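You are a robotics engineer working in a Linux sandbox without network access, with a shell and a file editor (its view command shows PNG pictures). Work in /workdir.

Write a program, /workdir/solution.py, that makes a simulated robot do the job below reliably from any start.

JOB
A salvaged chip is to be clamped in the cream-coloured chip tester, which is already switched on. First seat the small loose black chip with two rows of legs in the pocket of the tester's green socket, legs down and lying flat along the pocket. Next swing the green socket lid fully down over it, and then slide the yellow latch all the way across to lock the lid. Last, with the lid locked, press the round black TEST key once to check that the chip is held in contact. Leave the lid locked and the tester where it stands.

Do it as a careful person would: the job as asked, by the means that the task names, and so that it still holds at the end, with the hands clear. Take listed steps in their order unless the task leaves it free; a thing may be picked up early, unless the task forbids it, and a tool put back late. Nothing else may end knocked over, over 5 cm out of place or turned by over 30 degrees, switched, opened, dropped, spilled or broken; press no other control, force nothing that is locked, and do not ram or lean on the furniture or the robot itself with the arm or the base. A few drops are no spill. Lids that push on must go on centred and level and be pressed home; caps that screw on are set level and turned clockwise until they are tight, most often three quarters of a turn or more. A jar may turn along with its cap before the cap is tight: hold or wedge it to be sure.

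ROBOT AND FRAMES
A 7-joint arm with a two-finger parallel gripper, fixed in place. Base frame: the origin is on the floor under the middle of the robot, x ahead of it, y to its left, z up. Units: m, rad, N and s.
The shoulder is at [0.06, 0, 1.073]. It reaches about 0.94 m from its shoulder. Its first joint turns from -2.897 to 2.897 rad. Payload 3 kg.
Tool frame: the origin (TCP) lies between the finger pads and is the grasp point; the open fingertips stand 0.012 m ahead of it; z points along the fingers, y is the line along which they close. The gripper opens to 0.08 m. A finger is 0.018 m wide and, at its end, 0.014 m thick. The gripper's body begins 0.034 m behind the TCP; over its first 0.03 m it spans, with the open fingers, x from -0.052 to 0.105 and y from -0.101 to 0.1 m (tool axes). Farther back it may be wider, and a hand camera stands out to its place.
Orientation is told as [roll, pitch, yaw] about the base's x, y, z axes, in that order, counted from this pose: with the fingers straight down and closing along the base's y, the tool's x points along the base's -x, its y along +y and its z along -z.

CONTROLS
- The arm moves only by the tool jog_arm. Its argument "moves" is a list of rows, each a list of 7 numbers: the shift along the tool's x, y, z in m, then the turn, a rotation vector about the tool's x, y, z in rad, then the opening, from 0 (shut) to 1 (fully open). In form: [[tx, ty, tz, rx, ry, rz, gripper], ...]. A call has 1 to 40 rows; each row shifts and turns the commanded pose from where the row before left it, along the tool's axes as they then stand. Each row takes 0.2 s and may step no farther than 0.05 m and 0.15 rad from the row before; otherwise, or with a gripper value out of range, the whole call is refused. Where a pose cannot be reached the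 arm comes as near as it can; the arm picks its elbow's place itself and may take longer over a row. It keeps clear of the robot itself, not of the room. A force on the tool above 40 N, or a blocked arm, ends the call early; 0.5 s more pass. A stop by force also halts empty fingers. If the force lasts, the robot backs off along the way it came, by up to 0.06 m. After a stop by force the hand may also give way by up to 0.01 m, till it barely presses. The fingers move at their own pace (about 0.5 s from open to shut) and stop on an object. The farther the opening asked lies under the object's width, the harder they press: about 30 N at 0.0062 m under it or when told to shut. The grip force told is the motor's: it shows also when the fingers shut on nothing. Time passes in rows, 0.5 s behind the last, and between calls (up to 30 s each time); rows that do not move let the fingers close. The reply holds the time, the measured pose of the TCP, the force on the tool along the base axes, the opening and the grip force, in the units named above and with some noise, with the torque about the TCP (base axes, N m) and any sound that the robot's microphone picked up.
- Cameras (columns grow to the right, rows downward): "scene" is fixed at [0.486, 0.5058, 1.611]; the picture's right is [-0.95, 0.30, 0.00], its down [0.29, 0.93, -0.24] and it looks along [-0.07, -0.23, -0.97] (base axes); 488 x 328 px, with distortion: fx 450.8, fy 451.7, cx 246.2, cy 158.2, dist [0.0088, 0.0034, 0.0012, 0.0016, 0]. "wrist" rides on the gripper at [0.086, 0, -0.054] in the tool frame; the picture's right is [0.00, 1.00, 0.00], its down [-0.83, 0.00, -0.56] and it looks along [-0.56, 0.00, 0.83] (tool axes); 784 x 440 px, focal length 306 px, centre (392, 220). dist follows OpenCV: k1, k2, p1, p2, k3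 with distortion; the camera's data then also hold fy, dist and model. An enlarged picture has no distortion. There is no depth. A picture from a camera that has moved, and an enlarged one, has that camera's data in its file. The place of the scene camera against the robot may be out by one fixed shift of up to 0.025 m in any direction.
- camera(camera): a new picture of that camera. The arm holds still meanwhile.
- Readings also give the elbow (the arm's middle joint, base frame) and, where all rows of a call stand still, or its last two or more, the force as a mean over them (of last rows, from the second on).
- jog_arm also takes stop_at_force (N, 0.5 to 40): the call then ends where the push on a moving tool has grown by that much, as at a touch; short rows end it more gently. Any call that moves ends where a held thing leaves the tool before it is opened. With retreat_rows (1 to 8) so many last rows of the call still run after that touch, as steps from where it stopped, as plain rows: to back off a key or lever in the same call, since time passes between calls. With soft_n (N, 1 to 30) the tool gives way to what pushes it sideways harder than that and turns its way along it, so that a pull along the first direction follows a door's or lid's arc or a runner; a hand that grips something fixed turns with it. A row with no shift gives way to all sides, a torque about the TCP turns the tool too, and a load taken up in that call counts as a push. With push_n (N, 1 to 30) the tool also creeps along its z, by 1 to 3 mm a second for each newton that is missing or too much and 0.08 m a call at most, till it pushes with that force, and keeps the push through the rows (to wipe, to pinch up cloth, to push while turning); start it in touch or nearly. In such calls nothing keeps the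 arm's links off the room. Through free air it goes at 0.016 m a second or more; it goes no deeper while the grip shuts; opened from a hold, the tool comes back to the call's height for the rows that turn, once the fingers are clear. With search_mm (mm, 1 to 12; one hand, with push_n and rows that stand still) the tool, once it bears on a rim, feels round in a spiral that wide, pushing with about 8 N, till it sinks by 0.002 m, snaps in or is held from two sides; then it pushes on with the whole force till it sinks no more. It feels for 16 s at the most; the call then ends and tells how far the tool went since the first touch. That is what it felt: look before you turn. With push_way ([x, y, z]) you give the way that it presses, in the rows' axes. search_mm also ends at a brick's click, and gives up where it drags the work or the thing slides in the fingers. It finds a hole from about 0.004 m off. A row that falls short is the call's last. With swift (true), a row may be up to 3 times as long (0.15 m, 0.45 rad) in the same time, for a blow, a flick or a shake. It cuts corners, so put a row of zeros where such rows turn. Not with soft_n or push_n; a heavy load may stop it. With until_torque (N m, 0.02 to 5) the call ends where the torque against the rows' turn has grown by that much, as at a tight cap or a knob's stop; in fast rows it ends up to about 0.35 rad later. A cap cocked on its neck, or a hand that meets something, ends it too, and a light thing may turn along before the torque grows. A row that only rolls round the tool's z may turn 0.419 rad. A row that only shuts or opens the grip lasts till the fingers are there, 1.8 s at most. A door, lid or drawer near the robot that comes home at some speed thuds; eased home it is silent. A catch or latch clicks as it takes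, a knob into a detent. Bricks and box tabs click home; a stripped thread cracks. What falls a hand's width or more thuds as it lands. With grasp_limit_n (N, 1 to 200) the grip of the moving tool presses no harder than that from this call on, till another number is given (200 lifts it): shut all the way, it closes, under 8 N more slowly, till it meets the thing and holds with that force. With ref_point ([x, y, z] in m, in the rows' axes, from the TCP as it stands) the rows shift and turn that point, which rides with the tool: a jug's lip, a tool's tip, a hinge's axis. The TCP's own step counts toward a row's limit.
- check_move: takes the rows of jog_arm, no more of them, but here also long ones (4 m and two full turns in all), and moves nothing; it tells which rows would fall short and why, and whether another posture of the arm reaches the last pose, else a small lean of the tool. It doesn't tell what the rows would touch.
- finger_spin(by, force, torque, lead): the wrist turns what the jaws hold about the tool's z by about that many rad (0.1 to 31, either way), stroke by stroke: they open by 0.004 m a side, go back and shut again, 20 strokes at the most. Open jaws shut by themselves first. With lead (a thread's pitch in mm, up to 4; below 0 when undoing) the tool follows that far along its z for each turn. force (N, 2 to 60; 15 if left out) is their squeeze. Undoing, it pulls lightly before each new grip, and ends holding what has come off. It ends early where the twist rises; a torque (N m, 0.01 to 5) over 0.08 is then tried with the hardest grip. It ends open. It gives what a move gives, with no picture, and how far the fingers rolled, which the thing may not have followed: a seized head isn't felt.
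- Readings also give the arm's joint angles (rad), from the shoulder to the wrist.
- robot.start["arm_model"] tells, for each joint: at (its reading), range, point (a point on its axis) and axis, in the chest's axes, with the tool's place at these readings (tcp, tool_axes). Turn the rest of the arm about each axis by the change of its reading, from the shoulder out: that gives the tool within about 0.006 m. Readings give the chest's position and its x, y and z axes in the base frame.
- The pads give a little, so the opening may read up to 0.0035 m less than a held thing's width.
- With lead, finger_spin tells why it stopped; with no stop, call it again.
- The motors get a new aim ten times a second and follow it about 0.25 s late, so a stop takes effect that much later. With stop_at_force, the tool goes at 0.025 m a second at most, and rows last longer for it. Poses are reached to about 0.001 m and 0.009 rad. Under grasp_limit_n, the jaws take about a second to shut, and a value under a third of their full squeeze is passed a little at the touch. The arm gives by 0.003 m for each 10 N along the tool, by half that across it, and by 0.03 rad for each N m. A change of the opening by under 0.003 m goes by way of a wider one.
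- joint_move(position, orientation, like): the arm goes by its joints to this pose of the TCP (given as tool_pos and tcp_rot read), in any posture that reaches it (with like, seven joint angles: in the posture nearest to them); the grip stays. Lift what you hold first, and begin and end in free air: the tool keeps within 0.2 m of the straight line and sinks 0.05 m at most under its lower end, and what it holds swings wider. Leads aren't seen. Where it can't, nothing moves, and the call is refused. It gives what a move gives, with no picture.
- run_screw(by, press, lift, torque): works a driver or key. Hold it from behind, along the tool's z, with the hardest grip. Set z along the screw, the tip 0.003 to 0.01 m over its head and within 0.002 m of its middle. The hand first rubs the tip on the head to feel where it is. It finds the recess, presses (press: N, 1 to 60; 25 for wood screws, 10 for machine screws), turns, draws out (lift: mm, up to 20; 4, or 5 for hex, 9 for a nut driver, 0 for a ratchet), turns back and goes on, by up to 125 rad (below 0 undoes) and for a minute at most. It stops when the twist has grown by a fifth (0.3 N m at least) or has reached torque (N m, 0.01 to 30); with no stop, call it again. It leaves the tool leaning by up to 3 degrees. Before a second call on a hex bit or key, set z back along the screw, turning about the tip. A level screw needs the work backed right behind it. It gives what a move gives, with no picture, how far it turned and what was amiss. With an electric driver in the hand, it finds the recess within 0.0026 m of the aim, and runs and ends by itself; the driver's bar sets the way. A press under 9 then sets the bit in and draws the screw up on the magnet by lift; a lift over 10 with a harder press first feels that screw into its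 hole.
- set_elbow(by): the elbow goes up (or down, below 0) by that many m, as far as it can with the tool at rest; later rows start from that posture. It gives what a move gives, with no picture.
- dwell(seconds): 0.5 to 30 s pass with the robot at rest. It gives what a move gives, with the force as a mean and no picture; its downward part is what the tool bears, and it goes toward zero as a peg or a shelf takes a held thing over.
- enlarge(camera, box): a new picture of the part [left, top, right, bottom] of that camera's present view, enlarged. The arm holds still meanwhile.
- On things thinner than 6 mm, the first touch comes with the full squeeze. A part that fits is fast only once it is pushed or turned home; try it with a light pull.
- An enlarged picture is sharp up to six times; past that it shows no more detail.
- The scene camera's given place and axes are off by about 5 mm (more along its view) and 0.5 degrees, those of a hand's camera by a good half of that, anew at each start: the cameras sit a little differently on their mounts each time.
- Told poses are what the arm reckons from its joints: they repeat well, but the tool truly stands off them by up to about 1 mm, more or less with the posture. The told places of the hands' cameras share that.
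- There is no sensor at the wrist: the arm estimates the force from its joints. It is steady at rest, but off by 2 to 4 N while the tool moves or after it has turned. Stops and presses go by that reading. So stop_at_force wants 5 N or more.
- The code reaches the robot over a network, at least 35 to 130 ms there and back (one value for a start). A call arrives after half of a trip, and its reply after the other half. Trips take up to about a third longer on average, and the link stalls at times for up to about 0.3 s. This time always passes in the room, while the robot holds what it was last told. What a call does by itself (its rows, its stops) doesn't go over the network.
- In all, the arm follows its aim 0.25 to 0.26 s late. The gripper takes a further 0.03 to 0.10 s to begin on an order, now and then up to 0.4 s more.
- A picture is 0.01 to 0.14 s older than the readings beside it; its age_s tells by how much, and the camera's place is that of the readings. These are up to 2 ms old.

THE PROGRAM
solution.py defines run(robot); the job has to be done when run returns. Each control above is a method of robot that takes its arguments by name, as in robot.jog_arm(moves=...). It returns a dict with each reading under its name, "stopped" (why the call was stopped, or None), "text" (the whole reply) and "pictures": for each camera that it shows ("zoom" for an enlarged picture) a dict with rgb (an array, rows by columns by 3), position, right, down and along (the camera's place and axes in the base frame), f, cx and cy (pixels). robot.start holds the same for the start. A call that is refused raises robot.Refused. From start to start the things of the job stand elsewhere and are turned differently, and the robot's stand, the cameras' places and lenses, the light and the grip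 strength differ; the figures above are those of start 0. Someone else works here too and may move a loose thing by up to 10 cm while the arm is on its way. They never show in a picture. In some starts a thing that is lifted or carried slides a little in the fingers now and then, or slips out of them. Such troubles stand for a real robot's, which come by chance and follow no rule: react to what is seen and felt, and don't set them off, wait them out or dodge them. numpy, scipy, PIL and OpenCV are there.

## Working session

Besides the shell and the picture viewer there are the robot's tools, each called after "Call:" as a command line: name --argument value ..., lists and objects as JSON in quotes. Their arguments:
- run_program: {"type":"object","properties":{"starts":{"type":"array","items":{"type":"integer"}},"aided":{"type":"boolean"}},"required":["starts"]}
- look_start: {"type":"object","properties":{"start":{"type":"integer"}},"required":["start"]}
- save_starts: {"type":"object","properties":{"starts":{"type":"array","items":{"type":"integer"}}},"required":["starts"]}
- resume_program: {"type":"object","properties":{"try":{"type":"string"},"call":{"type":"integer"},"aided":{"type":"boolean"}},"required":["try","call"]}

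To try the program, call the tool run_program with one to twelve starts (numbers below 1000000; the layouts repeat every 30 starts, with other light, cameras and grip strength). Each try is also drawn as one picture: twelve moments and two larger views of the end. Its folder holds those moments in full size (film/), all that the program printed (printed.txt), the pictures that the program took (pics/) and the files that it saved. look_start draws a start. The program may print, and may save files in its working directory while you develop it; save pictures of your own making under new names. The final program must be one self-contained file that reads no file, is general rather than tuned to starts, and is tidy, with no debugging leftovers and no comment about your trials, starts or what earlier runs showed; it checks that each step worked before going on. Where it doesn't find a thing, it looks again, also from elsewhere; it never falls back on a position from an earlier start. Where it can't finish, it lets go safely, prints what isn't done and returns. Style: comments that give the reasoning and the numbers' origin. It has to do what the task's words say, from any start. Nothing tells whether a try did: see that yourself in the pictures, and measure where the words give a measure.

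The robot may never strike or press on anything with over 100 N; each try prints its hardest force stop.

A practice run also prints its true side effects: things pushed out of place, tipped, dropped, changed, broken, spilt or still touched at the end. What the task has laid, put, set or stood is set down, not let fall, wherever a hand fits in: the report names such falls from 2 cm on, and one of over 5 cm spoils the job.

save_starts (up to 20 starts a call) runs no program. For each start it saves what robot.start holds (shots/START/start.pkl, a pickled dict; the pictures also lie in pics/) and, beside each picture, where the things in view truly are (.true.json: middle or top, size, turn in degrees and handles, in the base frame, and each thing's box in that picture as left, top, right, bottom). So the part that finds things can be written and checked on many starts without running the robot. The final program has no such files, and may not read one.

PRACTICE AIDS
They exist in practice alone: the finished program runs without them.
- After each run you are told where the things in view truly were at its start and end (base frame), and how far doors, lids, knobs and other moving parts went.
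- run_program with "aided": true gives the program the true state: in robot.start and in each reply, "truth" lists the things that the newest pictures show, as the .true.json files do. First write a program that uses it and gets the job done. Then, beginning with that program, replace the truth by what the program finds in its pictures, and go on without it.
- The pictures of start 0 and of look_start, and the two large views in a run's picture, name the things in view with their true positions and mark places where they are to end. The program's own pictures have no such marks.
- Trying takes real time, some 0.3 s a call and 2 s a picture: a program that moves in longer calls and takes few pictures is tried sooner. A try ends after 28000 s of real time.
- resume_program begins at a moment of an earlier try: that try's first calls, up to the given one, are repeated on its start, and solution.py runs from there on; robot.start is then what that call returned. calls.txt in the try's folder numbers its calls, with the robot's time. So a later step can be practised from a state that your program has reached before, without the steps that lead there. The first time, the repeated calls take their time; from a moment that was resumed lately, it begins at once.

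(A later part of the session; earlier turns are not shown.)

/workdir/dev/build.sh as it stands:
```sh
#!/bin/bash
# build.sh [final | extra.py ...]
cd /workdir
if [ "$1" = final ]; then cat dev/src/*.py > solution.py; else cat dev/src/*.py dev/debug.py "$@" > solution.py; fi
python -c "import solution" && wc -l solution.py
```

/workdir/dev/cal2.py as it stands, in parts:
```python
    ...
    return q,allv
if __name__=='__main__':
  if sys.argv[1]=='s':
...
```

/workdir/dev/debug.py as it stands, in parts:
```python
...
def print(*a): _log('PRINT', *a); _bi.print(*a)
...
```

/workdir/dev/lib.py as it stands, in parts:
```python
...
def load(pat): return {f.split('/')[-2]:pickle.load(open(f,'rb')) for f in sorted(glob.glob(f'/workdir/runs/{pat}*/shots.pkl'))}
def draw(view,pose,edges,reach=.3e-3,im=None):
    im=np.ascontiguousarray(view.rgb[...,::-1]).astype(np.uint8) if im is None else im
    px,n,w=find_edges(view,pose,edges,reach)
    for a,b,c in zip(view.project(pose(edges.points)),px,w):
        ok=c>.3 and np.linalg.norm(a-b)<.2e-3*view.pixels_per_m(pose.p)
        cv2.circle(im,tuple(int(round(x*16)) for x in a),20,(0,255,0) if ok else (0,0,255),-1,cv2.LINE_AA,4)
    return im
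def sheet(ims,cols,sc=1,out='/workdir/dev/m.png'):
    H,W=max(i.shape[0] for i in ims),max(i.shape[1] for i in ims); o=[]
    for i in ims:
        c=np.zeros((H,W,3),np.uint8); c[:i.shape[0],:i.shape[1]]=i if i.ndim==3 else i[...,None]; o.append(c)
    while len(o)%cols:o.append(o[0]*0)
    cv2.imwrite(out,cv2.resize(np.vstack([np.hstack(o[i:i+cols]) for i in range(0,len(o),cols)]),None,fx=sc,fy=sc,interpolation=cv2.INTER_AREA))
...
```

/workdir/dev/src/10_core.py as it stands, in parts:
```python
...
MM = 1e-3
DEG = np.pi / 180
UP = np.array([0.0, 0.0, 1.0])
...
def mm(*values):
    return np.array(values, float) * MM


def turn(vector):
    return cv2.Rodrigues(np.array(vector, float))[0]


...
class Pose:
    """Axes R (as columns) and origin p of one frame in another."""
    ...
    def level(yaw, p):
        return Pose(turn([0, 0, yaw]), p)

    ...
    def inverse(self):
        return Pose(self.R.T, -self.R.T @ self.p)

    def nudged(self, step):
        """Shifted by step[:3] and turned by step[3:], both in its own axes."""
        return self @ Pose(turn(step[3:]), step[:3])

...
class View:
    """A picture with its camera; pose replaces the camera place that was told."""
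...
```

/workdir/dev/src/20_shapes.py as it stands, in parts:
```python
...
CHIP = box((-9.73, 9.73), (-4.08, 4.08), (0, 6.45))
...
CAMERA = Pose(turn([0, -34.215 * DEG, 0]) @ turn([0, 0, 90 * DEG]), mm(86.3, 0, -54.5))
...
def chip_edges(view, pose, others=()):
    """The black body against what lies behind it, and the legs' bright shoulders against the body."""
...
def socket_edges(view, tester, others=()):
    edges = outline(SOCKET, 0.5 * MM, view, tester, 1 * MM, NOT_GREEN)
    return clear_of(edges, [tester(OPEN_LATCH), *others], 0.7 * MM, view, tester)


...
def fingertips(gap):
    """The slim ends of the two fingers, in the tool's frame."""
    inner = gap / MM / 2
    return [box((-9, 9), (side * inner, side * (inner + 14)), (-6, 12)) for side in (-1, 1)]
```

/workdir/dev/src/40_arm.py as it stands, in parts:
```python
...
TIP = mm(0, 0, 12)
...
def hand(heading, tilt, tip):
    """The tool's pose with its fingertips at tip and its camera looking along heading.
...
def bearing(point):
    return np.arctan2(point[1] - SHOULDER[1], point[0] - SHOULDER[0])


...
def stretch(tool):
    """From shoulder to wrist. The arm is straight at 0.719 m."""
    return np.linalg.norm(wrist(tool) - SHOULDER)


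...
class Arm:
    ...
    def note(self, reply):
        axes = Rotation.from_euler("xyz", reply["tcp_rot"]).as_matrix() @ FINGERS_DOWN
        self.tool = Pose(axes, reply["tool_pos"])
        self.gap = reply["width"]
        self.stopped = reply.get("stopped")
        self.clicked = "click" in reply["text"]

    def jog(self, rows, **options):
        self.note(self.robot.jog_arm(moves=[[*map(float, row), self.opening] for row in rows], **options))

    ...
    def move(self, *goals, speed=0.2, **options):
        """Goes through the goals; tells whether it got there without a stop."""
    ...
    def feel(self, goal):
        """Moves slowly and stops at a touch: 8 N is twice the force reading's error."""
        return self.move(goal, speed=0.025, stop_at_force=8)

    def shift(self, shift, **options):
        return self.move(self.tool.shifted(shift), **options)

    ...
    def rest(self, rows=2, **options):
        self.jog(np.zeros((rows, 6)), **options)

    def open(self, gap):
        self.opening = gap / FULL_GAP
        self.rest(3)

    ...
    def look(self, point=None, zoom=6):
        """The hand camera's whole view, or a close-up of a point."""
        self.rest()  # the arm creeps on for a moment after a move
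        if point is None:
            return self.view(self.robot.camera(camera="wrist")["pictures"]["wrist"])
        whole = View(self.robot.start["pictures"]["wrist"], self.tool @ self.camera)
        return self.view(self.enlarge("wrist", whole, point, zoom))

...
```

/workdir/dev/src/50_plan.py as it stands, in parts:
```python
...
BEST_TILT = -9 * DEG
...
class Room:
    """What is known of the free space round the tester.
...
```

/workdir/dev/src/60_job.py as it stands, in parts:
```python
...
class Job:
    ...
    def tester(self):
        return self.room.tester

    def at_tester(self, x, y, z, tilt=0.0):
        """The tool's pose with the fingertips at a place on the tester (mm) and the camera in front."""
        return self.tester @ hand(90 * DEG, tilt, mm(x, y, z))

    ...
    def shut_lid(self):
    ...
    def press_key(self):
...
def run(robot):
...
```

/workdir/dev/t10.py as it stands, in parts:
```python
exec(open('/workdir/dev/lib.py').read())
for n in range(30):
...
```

```bash
cd /workdir && sed 's/  */ /g' runs/009_start0/log.txt | cut -c1-130 | head -150; cat > dev/v.py <<'E'
# v.py RUN cols scale idx... : sheet of logged wrist views with fits
exec(open('/workdir/dev/lib.py').read())
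def views(run): return pickle.load(open(glob.glob(f'/workdir/runs/{run}/views.pkl')[-1],'rb'))
def mk(d):
    v=View(dict(d['pic'],rgb=cv2.imdecode(d['png'],1)),Pose(*d['pose'])); v.tool=Pose(*d['tool']); v.tester=Pose(*d.get('tester2',d['tester'])); v.fingers=[v.tool(b) for b in fingertips(d['gap'])]; v.fits=[(Pose(a,b),s) for a,b,s in d.get('fits',[])]; v.held=d['held'] and Pose(*d['held']); return v
if __name__=='__main__':
    ims=[];run=sys.argv[1]
    for i in sys.argv[4:]:
        if ':' in i: run,i=i.split(':')
        plain=i.endswith('p');i=i.rstrip('p')
        d=views(run)[int(i)];v=mk(d);im=np.ascontiguousarray(v.rgb[...,::-1]).astype(np.uint8)
        if not plain:
            for p,s in v.fits[-1:]: draw(v,p,chip_edges(v,p,v.fingers),im=im)
            if 'tester2' in d: draw(v,v.tester,socket_edges(v,v.tester,v.fingers+[p(CHIP) for p,s in v.fits[-1:]]),im=im)
        cv2.putText(im,run[-8:]+':'+i,(5,25),0,.9,(255,255,0),2);ims.append(im)
    sheet(ims,int(sys.argv[2]),float(sys.argv[3]))
E
```

```text
 t0 tip [185.5 329.5 992.5] tilt 0.2 w 80.0 F [0. 0. 0.] 
 t1 tip [185.5 329.5 992.5] tilt 0.2 w 80.0 F [-0.1 -0.1 0.1] 
= find_tester (0.8396, [658.73 392.06 774. 0. 0. -90. ])
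= fit_chip ([ -73.05 -142.82 -32.26 -0.02 -0.02 -158.41], 1)
= spot_chip ([0.52 0.47 0.74])
 t7 tip [ 2. 24.5 145.8] tilt 19.7 w 80.0 F [0.8 0.7 0.3] out of reach, approached as far as the arm can: row 13 (row 13: the arm 
 t8 tip [ 2.2 25.3 133.3] tilt 19.8 w 80.0 F [0.5 1. 0.1] out of reach, approached as far as the arm can: row 2 (row 2: the arm is
= camera [ 1.63 -3.08 0.22 -0.03 0.08 -0.06] 1.0
 t10 tip [ 2.2 25.4 133.3] tilt 19.8 w 80.0 F [0.9 0.5 0.4] 
VIEW 0
= find_tester (0.8106, [ -8. -14. 0. 0. 0. 0.])
 t12 tip [ -0.4 -15.5 35.4] tilt -8.8 w 80.0 F [ 0.9 -0.3 0.6] 
 t13 tip [ -0.5 -15.5 35.4] tilt -8.7 w 80.0 F [ 1.1 -0.4 0.6] 
VIEW 1
= fit_socket True
 tester [645.05 398.65 772.19 0. 0. -90.5 ]
PRINT Done: find the tester.
> look_for_chip
 t15 tip [ -1.5 -16.2 145.2] tilt -8.7 w 80.0 F [ 0.3 -0.5 -2.2] 
 t17 tip [ -80. -115.5 146.2] tilt 10.1 w 80.0 F [0. 1.9 0.7] 
 t18 tip [ -80.6 -115. 146.2] tilt 10.1 w 80.0 F [-0.3 1.8 0.8] 
 t19 tip [ -80.6 -115. 146.2] tilt 10.1 w 80.0 F [-0.2 1.8 0.9] 
 t20 tip [ -80.6 -115. 146.2] tilt 10.1 w 80.0 F [-0.1 1.7 0.9] 
VIEW 2
 t22 tip [ -80.6 -115. 146.2] tilt 10.1 w 80.0 F [0. 1.7 1. ] 
VIEW 3
= fit_chip ([ -69.95 -141.34 -33.77 -0.01 0. -158.69], 1)
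= look_for_chip [ -69.95 -141.34 -33.77 -0.01 0. -158.69]
GRIP Grip ends=True seat=True tilt=-9 tip=[0. 0.78 3.02] cost=0.0 [ -69.95 -141.34 -33.77 -0.01 0. -158.69] risk 0 stretch 0.5987
> pick
 t27 tip [ -69.3 -142.7 146.1] tilt -8.7 w 80.0 F [-0.4 3.5 1.4] 
 t29 tip [ -70.6 -142. 79.5] tilt -9.0 w 80.0 F [-1.1 2.5 3. ] 
 t30 tip [ -70.4 -142. 79.3] tilt -9.0 w 26.2 F [-0.9 2.5 2.6] 
 t34 tip [ -69.8 -142.3 13.6] tilt -9.0 w 26.2 F [-0.5 0.6 0.4] 
 t34 tip [ -69.8 -142.2 13.8] tilt -9.0 w 26.2 F [-0.5 0.5 0.2] 
VIEW 4
= fit_chip ([ -70.2 -141.04 -33.53 0.09 -0.02 -158.49], 0.984)
 t37 tip [ -70.3 -141.6 -21.2] tilt -9.0 w 26.2 F [-1.2 -0.3 0. ] 
 t38 tip [ -70.3 -141.9 -21.4] tilt -9.0 w 26.2 F [-1. -0.4 -0.2] 
VIEW 5
= fit_chip ([ -70.24 -141.16 -33.64 0.08 0. -158.49], 0.9748)
> grasp
 t39 tip [ -69.3 -142.1 -29.2] tilt -9.0 w 26.2 F [1.8 0.5 0.9] 
 t40 tip [ -69.7 -141.5 -30.2] tilt -9.3 w 26.2 F [2.1 0.5 0.4] 
 t41 tip [ -69.7 -141.6 -30.4] tilt -9.3 w 26.2 F [2.4 0.5 0.5] 
 t42 tip [ -70.2 -142.9 -30.6] tilt -9.3 w 26.2 F [2.9 0.4 0.6] 
 t42 tip [ -70. -141.7 -30.8] tilt -9.3 w 26.2 F [2.4 0.3 0.2] 
 t43 tip [ -70. -141.8 -30.8] tilt -9.3 w 26.2 F [2.4 0.3 0.2] 
 t46 tip [ -70. -141.8 -30.8] tilt -9.3 w 18.5 F [2.4 0.2 0.2] 
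= pick [ -70.24 -141.16 -33.64 0. 0. -158.49]
> insert
> carry
 t47 tip [ -69.6 -142.2 15.6] tilt -9.3 w 18.5 F [ 1.9 -1.1 -0.5] chip [ -69.89 -141.54 12.76 -0. 0.11 -158.47]
 t48 tip [ -70.6 -142.4 17. ] tilt 0.2 w 18.5 F [ 2.7 0. -1.6] chip [ -71.01 -141.33 14.35 -9.51 -0.5 -158.6 ]
 t52 tip [ 20.4 -94. 16. ] tilt 0.2 w 18.5 F [ 1.5 -1.4 -1.9] chip [ 21.48 -94.33 13.35 -9.51 -0.1 72.7 ]
 t54 tip [ 15.1 -36.8 16. ] tilt -0.1 w 18.5 F [ 1.4 -1.2 -2.9] chip [ 15.12 -37.9 13.34 -9.17 -0.32 0.05]
 t55 tip [ 14.8 -36.1 15.4] tilt -0.1 w 18.5 F [ 1.7 -1.2 -3.4] chip [ 14.8 -37.2 12.74 -9.17 -0.32 -0.64]
 t57 tip [-0.3 -0.9 16. ] tilt -9.1 w 18.5 F [ 2.7 -1.9 -2.6] chip [-0.32 -1.53 13.16 -0.17 0.23 -0.2 ]
 t58 tip [-0.3 -1.1 16.1] tilt -9.1 w 18.5 F [ 2.9 -2.1 -2.9] chip [-0.29 -1.73 13.26 -0.17 0.11 -0.22]
VIEW 6
= fit_chip ([-0.3 -1.6 13. 1.33 0.08 -0.19], 0.9922)
= fit_socket True
 tester [645.03 399.03 772.09 0. 0. -90.62]
= look_at_both [ 0.08 -1.57 13.1 1.33 0.08 -0.08]
 t59 tip [0.1 0.9 9.8] tilt -7.7 w 18.5 F [ 3.9 -1.2 -2.6] chip [ 0.1 0.25 6.77 -0.12 -0.08 -0.04]
> line_up
 t60 tip [0.1 1.2 9.1] tilt -7.7 w 18.5 F [ 4. -1.4 -2.2] chip [ 0.1 0.55 6.07 -0.12 -0.08 -0.04]
 t61 tip [-0.4 0.1 8. ] tilt -7.7 w 18.5 F [ 4.1 -1.6 -2.2] chip [-0.42 -0.56 4.97 -0.12 0.04 -0.03]
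 t62 tip [0.2 1.1 7.8] tilt -7.7 w 18.5 F [ 3.3 -1.3 -2.5] chip [ 0.2 0.45 4.77 -0.12 -0.08 -0.04]
 t62 tip [0.1 1. 8. ] tilt -7.7 w 18.5 F [ 3.6 -1.4 -2.4] chip [ 0.07 0.35 4.97 -0.12 0.04 -0.03]
 t63 tip [-0.3 -0. 8.1] tilt -7.7 w 18.5 F [ 3.5 -1.2 -2.3] chip [-0.32 -0.66 5.07 -0.12 0.04 -0.03]
 t64 tip [0.2 1. 8. ] tilt -7.7 w 18.5 F [ 2.7 -1.2 -2.7] chip [ 0.2 0.35 4.97 -0.12 -0.08 -0.04]
 t65 tip [-0.3 0.1 8. ] tilt -7.7 w 18.5 F [ 2.9 -1.4 -2.5] chip [-0.32 -0.56 4.97 -0.12 0.04 -0.03]
 t66 tip [-0. 1. 7.8] tilt -7.7 w 18.5 F [ 2.7 -1.2 -2.8] chip [-0. 0.35 4.77 -0.12 -0.08 -0.04]
 t66 tip [-0.1 0.9 7.9] tilt -7.7 w 18.5 F [ 2.7 -1.4 -2.9] chip [-0.13 0.25 4.87 -0.12 0.04 -0.03]
 t67 tip [-0.1 0.9 7.9] tilt -7.7 w 18.5 F [ 2.8 -1.5 -2.9] chip [-0.13 0.25 4.87 -0.12 0.04 -0.03]
 t68 tip [0.4 0.2 9.2] tilt -7.7 w 18.5 F [ 2.7 -1.4 -3.9] chip [ 0.38 -0.45 6.17 -0.12 0.04 -0.03]
 t69 tip [0.6 0.2 7.6] tilt -7.7 w 18.5 F [ 2.9 -1.4 -3. ] chip [ 0.61 -0.45 4.57 -0.12 -0.08 -0.04]
 t69 tip [-0.5 0.5 7.9] tilt -7.7 w 18.5 F [ 2.6 -1.8 -3.4] chip [-0.5 -0.16 4.87 -0.12 -0.08 -0.04]
 t70 tip [-0.6 0.5 8. ] tilt -7.7 w 18.5 F [ 2.8 -1.8 -3.4] chip [-0.63 -0.16 4.97 -0.12 0.04 -0.03]
 t71 tip [0.7 1.2 8. ] tilt -7.7 w 18.5 F [ 3. -1.2 -4.2] chip [ 0.67 0.55 4.97 -0.12 0.04 -0.03]
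 t72 tip [0.5 0.4 8.2] tilt -7.7 w 18.5 F [ 3.5 -1.3 -4.2] chip [ 0.48 -0.25 5.17 -0.12 0.04 -0.03]
 t72 tip [-0.5 0.6 8.3] tilt -7.7 w 18.5 F [ 3.5 -1.9 -3.9] chip [-0.5 -0.06 5.27 -0.12 -0.08 -0.04]
 t73 tip [-0.6 0.6 8.5] tilt -7.7 w 18.5 F [ 3.4 -1.9 -3.9] chip [-0.63 -0.06 5.47 -0.12 0.04 -0.03]
 t74 tip [0.8 1.2 7. ] tilt -7.7 w 18.5 F [ 3.3 -1.4 -3.3] chip [ 0.77 0.55 3.97 -0.12 0.04 -0.03]
 t75 tip [0.3 0.2 8.2] tilt -7.7 w 18.5 F [ 3.8 -1.7 -3.3] chip [ 0.28 -0.45 5.17 -0.12 0.04 -0.03]
 t76 tip [-0.3 0.6 8.1] tilt -7.7 w 18.5 F [ 3.7 -2.1 -2.9] chip [-0.3 -0.06 5.07 -0.12 -0.08 -0.04]
 t76 tip [-0.4 0.7 8.3] tilt -7.7 w 18.5 F [ 3.7 -2.2 -3. ] chip [-0.43 0.04 5.27 -0.12 0.04 -0.03]
 t77 tip [0.5 0.4 8.4] tilt -7.7 w 18.5 F [ 3.6 -1.9 -3.2] chip [ 0.48 -0.25 5.37 -0.12 0.04 -0.03]
 t78 tip [-0.5 0.5 7.2] tilt -7.7 w 18.5 F [ 3. -1.8 -3.1] chip [-0.5 -0.16 4.17 -0.12 -0.08 -0.04]
 t79 tip [0.8 1.2 8.5] tilt -7.7 w 18.5 F [ 2.7 -1.4 -3.4] chip [ 0.77 0.55 5.47 -0.12 0.04 -0.03]
 t80 tip [0.7 1.1 8.3] tilt -7.7 w 18.5 F [ 3. -1.4 -3.2] chip [ 0.7 0.45 5.27 -0.12 -0.08 -0.04]
VIEW 7
= fit_chip ([0.66 0.63 5.17 4.11 0.14 0.17], 0.9302)
= fit_socket True
 tester [645.02 399.05 772.22 0. 0. -90.63]
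= look_at_both [0.67 0.64 5.05 4.11 0.14 0.18]
> line_up
 t81 tip [-0.6 0.4 6.9] tilt -7.7 w 18.5 F [ 3. -2.2 -2.9] chip [-0.6 -0.09 3.75 4.04 0.09 0.17]
 t82 tip [0.4 0.2 7.2] tilt -7.7 w 18.5 F [ 2.6 -1.6 -3. ] chip [ 0.37 -0.28 4.05 4.04 0.2 0.18]
 t82 tip [0.4 0.2 7. ] tilt -7.7 w 18.5 F [ 2.5 -1.6 -3. ] chip [ 0.4 -0.28 3.85 4.04 0.09 0.17]
 t83 tip [-0.5 0.3 7. ] tilt -7.7 w 18.5 F [ 2.1 -1.9 -3.2] chip [-0.5 -0.19 3.85 4.04 0.09 0.17]
 t84 tip [0.4 0.7 6.2] tilt -7.7 w 18.5 F [ 2.1 -1.7 -3.2] chip [0.36 0.22 3.05 4.04 0.2 0.18]
 t85 tip [-0.2 0.9 7.1] tilt -7.7 w 18.5 F [ 2.5 -2.1 -3.6] chip [-0.21 0.42 3.95 4.04 0.09 0.17]
 t85 tip [-0.1 0.9 6.9] tilt -7.7 w 18.5 F [ 2.4 -1.9 -3.1] chip [-0.11 0.42 3.75 4.04 0.09 0.17]
 t86 tip [-0.1 0.9 7. ] tilt -7.7 w 18.5 F [ 2.4 -2. -3.3] chip [-0.14 0.42 3.85 4.04 0.2 0.18]
 t87 tip [ 0.5 -0.3 7.3] tilt -7.7 w 18.5 F [ 2.8 -1.9 -3.7] chip [ 0.47 -0.78 4.15 4.04 0.2 0.18]
 t88 tip [0.3 1.3 6.5] tilt -7.7 w 18.5 F [ 3. -2. -2.9] chip [0.29 0.82 3.35 4.04 0.09 0.17]
 t88 tip [-0.3 -0. 6.8] tilt -7.7 w 18.5 F [ 3.1 -2.3 -3.2] chip [-0.33 -0.48 3.65 4.04 0.2 0.18]
 t89 tip [-0.2 -0. 6.6] tilt -7.7 w 18.5 F [ 2.9 -2.1 -3.1] chip [-0.2 -0.48 3.45 4.04 0.09 0.17]
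 t90 tip [0.2 1.1 6.4] tilt -7.7 w 18.5 F [ 1.7 -1.8 -2.9] chip [0.19 0.62 3.25 4.04 0.09 0.17]
 t91 tip [-0.1 -0.1 7.6] tilt -7.7 w 18.5 F [ 2.1 -2.1 -3.5] chip [-0.13 -0.58 4.45 4.04 0.2 0.18]
 t92 tip [0.2 1.2 6.4] tilt -7.7 w 18.5 F [ 2.2 -2.3 -3.1] chip [0.16 0.72 3.25 4.04 0.2 0.18]
 t92 tip [-0.3 0.2 6.6] tilt -7.7 w 18.5 F [ 2.6 -2.6 -3.1] chip [-0.33 -0.28 3.45 4.04 0.2 0.18]
 t93 tip [-0. 0.3 7.6] tilt -7.7 w 18.5 F [ 2.3 -1.9 -3.6] chip [-0.03 -0.18 4.45 4.04 0.2 0.18]
 t94 tip [0.2 1. 6.4] tilt -7.7 w 18.5 F [ 2.7 -2.4 -3. ] chip [0.16 0.52 3.25 4.04 0.2 0.18]
 t95 tip [-0.1 -0.3 6.7] tilt -7.7 w 18.5 F [ 2.9 -3. -3.3] chip [-0.13 -0.78 3.55 4.04 0.2 0.18]
 t96 tip [0.2 1.3 6.4] tilt -7.7 w 18.5 F [ 2.4 -2.5 -3.4] chip [0.19 0.82 3.25 4.04 0.09 0.17]
 t96 tip [-0.1 -0.1 7.7] tilt -7.7 w 18.5 F [ 2.4 -3.3 -2.8] chip [-0.13 -0.58 4.55 4.04 0.2 0.18]
 t97 tip [0.3 1.1 6.1] tilt -7.7 w 18.5 F [ 2.3 -3.6 -2.7] chip [0.29 0.62 2.95 4.04 0.09 0.17]
 t98 tip [-0. -0. 7.9] tilt -7.7 w 18.5 F [ 1.9 -3.4 -3.3] chip [-0.03 -0.48 4.75 4.04 0.2 0.18]
 t98 tip [-0.3 0.1 6.4] tilt -7.7 w 18.5 F [ 1.8 -3.8 -2.5] chip [-0.3 -0.38 3.25 4.04 0.09 0.17]
 t99 tip [0.2 1. 6.3] tilt -7.7 w 18.5 F [ 1.7 -3.6 -3.1] chip [0.16 0.52 3.15 4.04 0.2 0.18]
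 t101 tip [0. 1.1 6.1] tilt -7.7 w 18.5 F [ 1.3 -3.7 -0.5] chip [-0.01 0.62 2.95 4.04 0.09 0.17]
 t102 tip [0. 1.1 6.1] tilt -7.7 w 18.5 F [ 1.4 -3.6 -0.4] chip [-0.01 0.62 2.95 4.04 0.09 0.17]
VIEW 8
= fit_chip ([-0. 0.78 2.94 4.68 -0.01 -0.05], 0.9302)
= fit_socket True
 tester [645.1 399.05 772.07 0. 0. -90.67]
= look_at_both [ 0. 0.7 3.08 4.68 -0.01 -0.02]
 t103 tip [0.3 0.8 8.8] tilt -7.7 w 18.5 F [ 1.5 -3.6 -3.8] chip [0.29 0.47 5.68 4.56 0.06 0.01]
 t104 tip [0.3 0.9 8.8] tilt -7.7 w 18.5 F [ 1.5 -3.7 -3.8] chip [0.28 0.57 5.68 4.56 0.06 0.01]
VIEW 9
= fit_chip ([ 0.3 0.53 5.7 4.53 -0.05 -0.03], 0.9302)
= fit_socket True
 tester [645.13 399.03 772.33 0. 0. -90.64]
= look_at_both [ 0.28 0.5 5.44 4.53 -0.05 -0.06]
 t105 tip [-0. -0.1 9.7] tilt -3.0 w 18.5 F [ 2.3 -3.4 -3.3] chip [-0. -0.76 6.59 -0.23 -0.13 0.08]
> line_up
 t106 tip [0.4 1.1 9.2] tilt -3.0 w 18.5 F [ 2.3 -2.6 -2.2] chip [ 0.35 0.45 6.09 -0.23 -0.02 -0.03]
 t107 tip [-0.6 0.6 7.9] tilt -3.0 w 18.5 F [ 2.6 -2.3 -2.7] chip [-0.64 -0.07 4.79 -0.23 -0.02 -0.03]
 t108 tip [-0.7 0.5 8. ] tilt -3.0 w 18.5 F [ 2.7 -2.3 -2.9] chip [-0.74 -0.17 4.89 -0.23 -0.02 -0.03]
 t108 tip [0.5 1.3 8. ] tilt -3.0 w 18.5 F [ 2.6 -1.5 -3.3] chip [ 0.45 0.65 4.89 -0.23 -0.02 -0.03]
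 t109 tip [0.3 0.3 7.9] tilt -3.0 w 18.5 F [ 3.1 -2. -3.2] chip [ 0.26 -0.36 4.79 -0.23 -0.02 -0.03]
 t110 tip [0.4 0.4 7.9] tilt -3.0 w 18.5 F [ 3. -2. -3.1] chip [ 0.36 -0.25 4.79 -0.23 -0.02 -0.03]
 t111 tip [-0.7 0.4 9. ] tilt -3.0 w 18.5 F [ 2.7 -2.5 -3.2] chip [-0.74 -0.27 5.89 -0.23 -0.02 -0.03]
 t111 tip [0.8 1.2 7.5] tilt -3.0 w 18.5 F [ 2.2 -2.1 -2.7] chip [ 0.75 0.55 4.39 -0.23 -0.02 -0.03]
 t112 tip [-0.9 0.5 9. ] tilt -3.0 w 18.5 F [ 2.4 -2.5 -3.3] chip [-0.94 -0.17 5.89 -0.23 -0.02 -0.03]
 t113 tip [0.5 0.4 8.1] tilt -3.0 w 18.5 F [ 2.2 -1.8 -2.7] chip [ 0.46 -0.25 4.99 -0.23 -0.02 -0.03]
 t114 tip [0.9 1.2 7.6] tilt -3.0 w 18.5 F [ 2. -1.8 -2.8] chip [ 0.85 0.55 4.49 -0.23 -0.02 -0.03]
```

```bash
cd /workdir && sed 's/  */ /g' runs/009_start0/log.txt | cut -c1-150 | tail -42; grep -h "out of reach" runs/009_start0/log.txt | cut -c60-420; python dev/v.py 009_start0 3 .55 6 8 -5 -4 -3 -1
```

```text
VIEW 11
= fit_chip ([-0.21 0.15 1.66 0.32 -0.02 -0.1 ], 0.9297)
= fit_socket True
 tester [645.08 399.07 772.19 0. 0. -90.61]
= look_at_both [-0.29 -0.05 1.95 0.32 -0.02 -0.08]
> let_go
 t132 tip [-0.2 0.5 5. ] tilt -3.0 w 26.5 F [ 2.8 -3.4 -2.4] chip [-0.19 -0.08 1.95 0.21 -0. -0.01]
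 t133 tip [-0.2 0.6 29.3] tilt -3.0 w 26.5 F [ 2.5 -2.6 -4.1] 
 t134 tip [ 0.8 -9.6 30.9] tilt -9.1 w 26.5 F [ 2. -2.3 -3.5] 
 t135 tip [-0.2 -9.9 30.7] tilt -9.1 w 26.5 F [ 2.3 -2.6 -3.6] 
VIEW 12
= fit_chip ([-0.66 0.5 -0.09 8.65 1.27 2.03], 0.879)
= fit_socket True
 tester [645.09 399.03 772.19 0. 0. -90.6 ]
= chip_in_socket [-0.69 0.49 -0.09 8.65 1.27 2.02]
PRINT Done: seat the chip.
 t136 tip [ 0.4 -10.7 74.4] tilt -9.1 w 26.5 F [ 2.1 -1.5 -2.8] 
 t139 tip [ 0.3 -10.4 75.1] tilt -9.1 w 0.0 F [ 2.4 -2.2 -2.7] 
 t140 tip [ 0.3 54.2 75.1] tilt 0.1 w 0.0 F [ 2.1 -1.6 -4.1] 
 t142 tip [ 0.4 54.5 45.7] tilt 0.2 w 0.0 F [-0.2 -0.3 1.5] 
 t147 tip [-1.2 -9.4 15.6] tilt -0.1 w 0.0 F [ 1.4 -1.2 0.4] 
 t153 tip [-0. -9.1 11.2] tilt 0.2 w 0.0 F [-3.3 0.3 5.2] heard: thud 
 t154 tip [ 0.3 -9.3 32. ] tilt -0.4 w 0.0 F [-0.2 0.7 -1.2] 
 t155 tip [-29.9 40.1 70.4] tilt 0.2 w 0.0 F [-2.4 1.1 -1.5] 
 t156 tip [-29.6 40.3 70.4] tilt 0.1 w 0.0 F [-2.4 0.9 -1.3] 
VIEW 13
PRINT Done: shut the lid.
 t158 tip [-62.8 -19.1 46. ] tilt 0.0 w 0.0 F [-0.6 0.6 -0.9] 
 t160 tip [-61.6 -19.1 8.2] tilt 0.2 w 0.0 F [-0.1 0.2 1.4] 
 t164 tip [-46.4 -19. 9.3] tilt -0.2 w 0.0 F [-1.6 3.3 -0.3] 
 t166 tip [-55.2 -19. 34.9] tilt -0.2 w 0.0 F [-0.6 -0.3 -1.5] 
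 t167 tip [-30. 40.4 68.8] tilt 0.3 w 0.0 F [ 0. -0.2 -0.6] 
 t168 tip [-30. 40.5 69.3] tilt 0.2 w 0.0 F [-0.2 0.1 -0.4] 
VIEW 14
PRINT Done: lock the latch.
 t170 tip [ 35.5 -57.3 36. ] tilt 0.1 w 0.0 F [0.5 0.8 0.3] 
 t172 tip [ 35.1 -57. 6.1] tilt 0.2 w 0.0 F [0.6 0.2 0.6] 
 t174 tip [ 34.9 -57. 10.1] tilt -0.3 w 0.0 F [-0.6 -0.3 -2.7] heard: click 
 t177 tip [-30.2 39.6 69.7] tilt 0.2 w 0.0 F [-1.5 -0.6 -1.7] 
 t178 tip [-30.2 39.6 69.8] tilt 0.1 w 0.0 F [-1.7 -0.3 -1.5] 
VIEW 15
PRINT Done: press TEST.
3]  out of reach, approached as far as the arm can: row 13 (row 13: the arm is stretched; short by 0.006 m and 0.0 rad) 
1]  out of reach, approached as far as the arm can: row 2 (row 2: the arm is stretched; short by 0.014 m and 0.0 rad) 
```

View /workdir/dev/m.png

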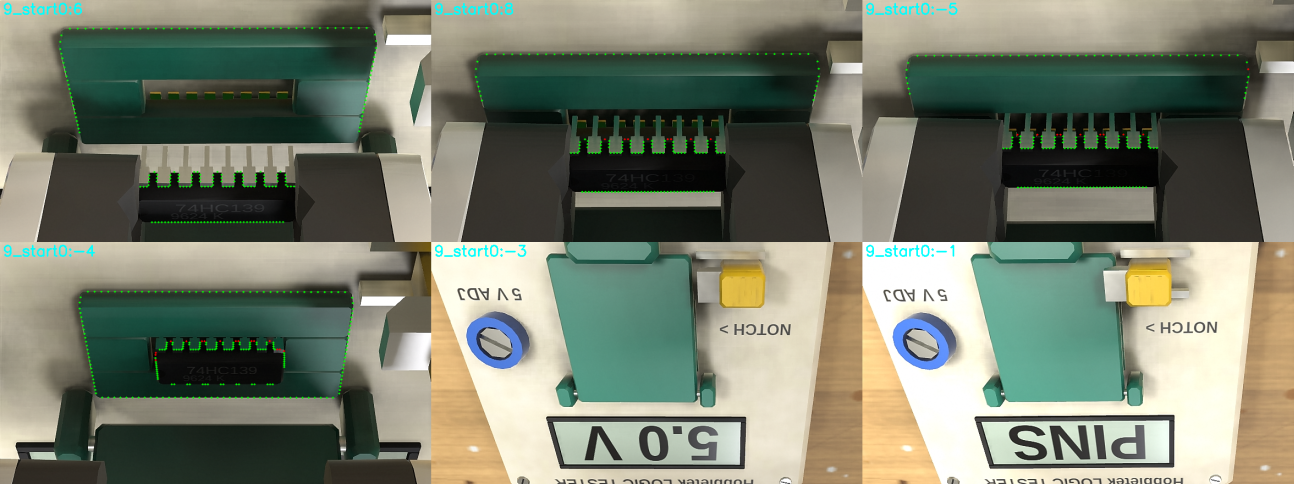

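```bash
cd /workdir && grep -n "" runs/008_start0/printed.txt | sed 's/  */ /g' | cut -c1-140 | grep -n -i -B12 -A3 "click" | head -50; tail -24 runs/009_start0/calls.txt | cut -c1-60; python - <<'E'
import pickle
s=pickle.load(open('/workdir/shots/0/start.pkl','rb'));print(s['arm_model']);print(s['joint angles'])
E
```

```text
58-58:time: 83.5
59-59:tool_pos: [0.6256, 0.4594, 0.8051]
60-60:tcp_rot: [-0.002, -0.005, -0.002]
61-61:ft_force: [-1.3, 0.7, 3.4]
62-62:wrist_torque: [-0.11, -0.03, 0.01]
63-63:width: 0.0
64-64:grip_force: 0.1
65-65:joint angles: [0.745, 0.899, -0.079, 1.4, 0.077, 0.841, 0.646]
66-66:elbow: [0.2841, 0.1982, 1.2051]
67-67:joints allow a turn about the tool's z of: [1.745, -4.712]
68-68:chest position: [-0.0001, 0.0, 1.073]
69-69:chest axes: [[1.0, 0.0, 0.0001], [0.0, 1.0, 0.0], [-0.0001, 0.0, 1.0]]
70:70:heard: click
71-71:stops so far: 1, the hardest at 40 N
72-72:stopped in row 10: the force on the tool changed by as much as was asked; the commanded pose now lies on the row's line, as far along as 
73-73: [('t lid', -0.0), ('latch', 0.007), ('t key', -0.0)] [0.645, 0.413, 0.774] tip [-59.4 -19.3 19.1] [-1.3, 0.7, 3.4] stopped in row 10: th
141 134.8 s enlarge
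142 136.2 s jog_arm
143 138.9 s jog_arm
144 140.5 s jog_arm
145 142.2 s jog_arm
146 147.4 s jog_arm
147 152.8 s jog_arm
148 153.9 s jog_arm
149 155.3 s jog_arm
150 156.3 s jog_arm
151 156.4 s enlarge
152 157.8 s jog_arm
153 159.9 s jog_arm
154 163.9 s jog_arm
155 165.7 s jog_arm
156 167.1 s jog_arm
157 168.1 s jog_arm
158 168.2 s enlarge
159 170.2 s jog_arm
160 171.5 s jog_arm
161 174.3 s jog_arm
162 176.7 s jog_arm
163 177.6 s jog_arm
164 177.7 s enlarge
{'at': [1.19293, -0.52063, 0.01361, 2.76896, 0.01117, 0.89658, 1.20358], 'range': [[-2.86234, 2.86234], [-1.72788, 1.72788], [-2.86234, 2.86234], [0.10472, 3.03687], [-2.86234, 2.86234], [-0.57596, 3.12414], [-3.64774, 2.07694]], 'point': [[0.06, 0.0, 0.0], [0.06, 0.0, 0.0], [0.002, -0.1461, 0.2741], [0.0274, -0.0792, 0.3152], [0.1541, 0.2481, 0.1387], [0.1541, 0.2481, 0.1387], [0.1858, 0.3297, 0.0314]], 'axis': [[0.0, 0.0, 1.0], [-0.9295, 0.3689, 0.0], [-0.1835, -0.4623, 0.8675], [-0.9338, 0.3579, -0.0068], [0.2827, 0.7259, -0.627], [-0.9312, 0.3644, 0.002], [-0.0031, -0.0026, -1.0]], 'slides': [False, False, False, False, False, False, False], 'tcp': [0.1855, 0.3295, -0.0686], 'tool_axes': [[-1.0, 0.0057, 0.0031], [0.0057, 1.0, -0.0026], [-0.0031, -0.0026, -1.0]]}
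[1.194, -0.52, 0.014, 2.77, 0.01, 0.897, 1.204]
```

```bash
cd /workdir && cat > dev/x1.py <<'E'

def run(robot):
    j=Job(robot);j.room=Room(Pose.level(-90.6*DEG,mm(645.09,399.03,772.19)));a=j.arm;a.opening=0;a.rest(4)
    a.move(j.at_tester(10,-33,25,BEST_TILT),speed=.05);a.rest(4)
    B=turn(bearing(a.tool.p)*UP);R=a.tool.R.copy();p0=a.tool.p.copy();cmd=np.zeros(3)
    def go(*pts):
        nonlocal cmd;rows=[]
        for p in pts:
            t=(R.T@B@(np.array(p)*MM)).round(4);rows.append([*(t-cmd),0,0,0]);cmd=t
        a.jog(rows);return B.T@(a.tool.p-p0)/MM
    f=lambda A:'\n'.join(' '.join(f'{x:.0f}' for x in r*10) for r in np.array(A).T)
    for ax,name in((1,'tang'),(0,'rad'),(2,'z')):
        s=np.r_[np.arange(1,15),np.arange(13,-1,-1)]*-.25
        print(name,'ramp -0.25 x14 and back (0.1mm; r,t,z)');print(f([go(np.eye(3)[ax]*x) for x in s]))
    def line(a_,b,n):return [np.array(a_)+(np.array(b)-a_)*k/n for k in range(1,n+1)]
    for name,off,n in(('diag8',(6,6,8),4),('vert10 slow',(0,0,10),10),('vert10 fast',(0,0,10),2)):
        o=[]
        for d in [(0,0,0)]*3+[(.2*k,0,0) for k in(1,2,3)]+[(0,.2*k,0) for k in(1,2,3)]+[(0,0,-.4*k) for k in(1,2,3,4)]:
            d=np.array(d);go(d+off+(5,5,3),d+off);o.append(go(*line(d+off,d,n))-d)
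        print(name,'errors');print(f(o))
    a.move(j.at_tester(15,-33,4),speed=.02);o=[]
    for k in range(11):
        r=robot.jog_arm(moves=[[0,0,.0005,0,0,0,0]]);a.note(r);o.append((j.tester.inverse()(a.tool(TIP))[2]/MM,r['ft_force'][2]))
    print('touch');print(f(o));a.shift(.02*UP)
E
dev/build.sh dev/x1.py
```

```text
1179 solution.py
```

Call:
resume_program --try "009_start0" --call 140

```text
start 0: the program ran to its end; ended at 318 s after 178 calls; force stops 0; side effects: none; picture: runs/010_start0/film.png
truly, at the start (base frame, m): logic chip middle [0.505, 0.471, 0.743], turned -68.0 degrees; test socket top [0.645, 0.4, 0.774], turned -90.0 degrees; test socket lid middle [0.667, 0.4, 0.806], turned to 100.0 degrees (shut 0.0, open 100.0); test socket latch middle [0.626, 0.433, 0.785], slid to 0.0 (shut 0.007, open 0.0); test key middle [0.588, 0.365, 0.776], slid to -0.0 (shut 0.0, open 0.002)
truly, at the end (base frame, m): logic chip middle [0.645, 0.401, 0.777], turned 90.0 degrees; test socket top [0.645, 0.4, 0.774], turned -90.0 degrees; test socket lid middle [0.667, 0.4, 0.806], turned to 100.0 degrees (shut 0.0, open 100.0); test socket latch middle [0.626, 0.433, 0.785], slid to 0.0 (shut 0.007, open 0.0); test key middle [0.588, 0.365, 0.776], slid to -0.0 (shut 0.0, open 0.002); supply trimmer middle [0.646, 0.356, 0.777], turned to 120.0 degrees (shut 0.0, open 240.0); chip tester switch middle [0.585, 0.425, 0.779], slid to 0.01 (shut 0.0, open 0.01); chip tester middle [0.64, 0.4, 0.763], turned -90.0 degrees; hot plate dial middle [0.906, 0.3, 0.771], turned to 0.0 degrees (shut 0.0, open 180.0); small blue board middle [0.924, 0.465, 0.742], turned -84.0 degrees; spare circuit board middle [0.79, 0.695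, 0.761], turned -90.0 degrees; black test lead middle [0.795, 0.068, 0.747]; hot plate middle [0.98, 0.34, 0.781], turned -90.0 degrees; black probe middle [0.919, 0.1, 0.747], turned -90.0 degrees; red test lead middle [0.794, -0.018, 0.747]
truly, parts that move: test socket lid turns from 0 (shut) to 100 (open) degrees: 100 at the start, 100 to 100 on the way, 100 at the end; test socket latch slides from 7 (shut) to 0 (open) mm: 0 at the start, 0 to 0 on the way, 0 at the end; test key slides from 0 (shut) to 2 (open) mm: -0 at the start, -0 to -0 on the way, -0 at the end; supply trimmer turns from 0 (shut) to 240 (open) degrees: 120 at the start, 120 to 120 on the way, 120 at the end; chip tester switch slides from 0 (shut) to 10 (open) mm: 10 at the start, 10 to 10 on the way, 10 at the end; hot plate dial turns from 0 (shut) to 180 (open) degrees: 0 at the start, 0 to 0 on the way, 0 at the end
tang ramp -0.25 x14 and back (0.1mm; r,t,z)
0 0 0 5 6 6 1 1 1 8 8 2 2 2 2 2 2 2 8 2 2 2 2 2 3 3 3 3
0 0 0 -8 -8 -8 -11 -11 -11 -18 -18 -25 -26 -25 -25 -25 -25 -25 -18 -10 -10 -11 -10 -10 3 3 3 3
1 1 1 1 1 1 1 -1 -1 -1 0 1 0 1 1 1 1 1 -1 1 1 1 1 1 -1 -1 0 -1
rad ramp -0.25 x14 and back (0.1mm; r,t,z)
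3 3 -3 -10 -10 -10 -10 -10 -23 -22 -23 -22 -22 -22 -23 -22 -22 -23 -22 -22 -11 -12 -12 -12 -12 -4 -4 6
3 3 12 3 3 3 3 3 5 5 5 5 5 5 5 5 5 5 5 5 2 2 2 2 2 8 8 1
-1 -1 0 2 2 2 2 2 1 0 0 0 0 0 0 0 0 0 0 0 1 2 2 2 2 2 2 1
z ramp -0.25 x14 and back (0.1mm; r,t,z)
6 6 6 5 5 5 4 4 4 4 6 6 6 6 6 6 6 6 -1 -1 -1 -1 2 1 2 2 5 5
2 2 -0 0 0 0 1 1 1 1 2 2 2 2 2 2 2 2 8 8 8 8 8 8 8 8 -2 0
1 1 -9 -8 -8 -8 -21 -20 -20 -20 -29 -29 -29 -29 -29 -29 -29 -29 -17 -18 -18 -18 -8 -9 -9 -9 0 1
diag8 errors
4 1 2 -0 1 1 7 5 2 6 2 3 1
8 5 5 6 2 8 1 3 7 7 7 2 1
5 -2 2 4 5 0 1 1 6 1 -0 5 2
vert10 slow errors
3 0 2 6 -3 6 5 3 5 5 2 2 2
3 6 6 6 5 5 -3 1 6 5 -1 2 -0
4 1 4 3 3 -2 0 0 1 2 -0 5 -1
vert10 fast errors
1 5 4 4 -2 1 2 4 6 4 3 4 1
12 -3 4 -0 3 7 8 3 -2 -0 4 12 8
-1 3 1 3 -5 1 4 0 2 -4 5 4 1
touch
40 27 28 20 21 9 9 8 8 7 7
-29 -21 -23 -22 -23 -16 -18 2 7 28 29
```

```bash
cd /workdir
cat > dev/x1.py <<'E'

def run(robot):
    j=Job(robot);j.room=Room(Pose.level(-90.6*DEG,mm(645.09,399.03,773.1)));a=j.arm;a.opening=0;a.rest(4)
    a.camera=CAMERA.nudged(np.r_[mm(1.63,-3.08,.22),0,0,0])
    robot.start['pictures']['wrist']=robot.camera(camera='wrist')['pictures']['wrist']
    for tip,t in(((2,24.5,145.8),19.7),((2.2,25.3,133.3),19.8)):print(stretch(Pose.level(-90*DEG,mm(658.73,392.06,774))@hand(90*DEG,t*DEG,mm(*tip))))
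    j.shut_lid()
    a.move(j.at_tester(-10,-19,35));a.open(.07);a.feel(j.at_tester(-9,-19,6));a.move(j.at_tester(-6.5,-19,6));a.look(j.tester(mm(-5,-19,5)),2)
    for f in(2,4,6,10):
        a.opening=48/80;a.rest(12,grasp_limit_n=f);print(f,a.gap,a.clicked);a.look(j.tester(mm(-5,-19,5)),2)
    a.open(.062);a.move(j.at_tester(-6.5,-19,35),speed=.04)
    j.press_key();robot.dwell(seconds=5);a.look(j.tester(mm(-5, 5, 10)), 2.5)
E
dev/build.sh dev/x1.py
```

```text
1167 solution.py
```

Call:
resume_program --try "009_start0" --call 140

```text
start 0: the program ran to its end; ended at 200 s after 41 calls; force stops 0; side effects: none; picture: runs/011_start0/film.png
truly, at the start (base frame, m): logic chip middle [0.505, 0.471, 0.743], turned -68.0 degrees; test socket top [0.645, 0.4, 0.774], turned -90.0 degrees; test socket lid middle [0.667, 0.4, 0.806], turned to 100.0 degrees (shut 0.0, open 100.0); test socket latch middle [0.626, 0.433, 0.785], slid to 0.0 (shut 0.007, open 0.0); test key middle [0.588, 0.365, 0.776], slid to -0.0 (shut 0.0, open 0.002)
truly, at the end (base frame, m): test socket top [0.645, 0.4, 0.774], turned -90.0 degrees; test socket lid middle [0.638, 0.4, 0.783], turned to -0.0 degrees (shut 0.0, open 100.0); test socket latch middle [0.626, 0.426, 0.785], slid to 0.007 (shut 0.007, open 0.0); test key middle [0.588, 0.365, 0.776], slid to -0.0 (shut 0.0, open 0.002); chip tester middle [0.64, 0.4, 0.763], turned -90.0 degrees; supply trimmer middle [0.646, 0.356, 0.777], turned to 120.0 degrees (shut 0.0, open 240.0); small blue board middle [0.924, 0.465, 0.742], turned -84.0 degrees; hot plate dial middle [0.906, 0.3, 0.771], turned to 0.0 degrees (shut 0.0, open 180.0); spare circuit board middle [0.79, 0.695, 0.761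], turned -90.0 degrees; fume fan switch middle [0.955, 0.54, 0.759], slid to 0.0 (shut 0.0, open 0.01); perfboard middle [0.924, 0.6, 0.741], turned -90.0 degrees; hot plate middle [0.98, 0.34, 0.781], turned -90.0 degrees; fume fan middle [1.0, 0.57, 0.821], turned -90.0 degrees; hot plate cord middle [1.061, 0.452, 0.75]; black test lead middle [0.795, 0.068, 0.747]; black probe middle [0.919, 0.1, 0.747], turned -90.0 degrees
truly, parts that move: test socket lid turns from 0 (shut) to 100 (open) degrees: 100 at the start, -0 to 100 on the way, -0 at the end; test socket latch slides from 7 (shut) to 0 (open) mm: 0 at the start, 0 to 7 on the way, 7 at the end; test key slides from 0 (shut) to 2 (open) mm: -0 at the start, -0 to -0 on the way, -0 at the end; supply trimmer turns from 0 (shut) to 240 (open) degrees: 120 at the start, 120 to 120 on the way, 120 at the end; chip tester switch slides from 0 (shut) to 10 (open) mm: 10 at the start, 10 to 10 on the way, 10 at the end; hot plate dial turns from 0 (shut) to 180 (open) degrees: 0 at the start, 0 to 0 on the way, 0 at the end; fume fan switch slides from 0 (shut) to 10 (open) mm: 0 at the start, 0 to 0 on the way, 0 at the end
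0.7189655197074897
0.718665974894663
2 0.055 False
4 0.055 False
6 0.053 True
10 0.0527 False
```

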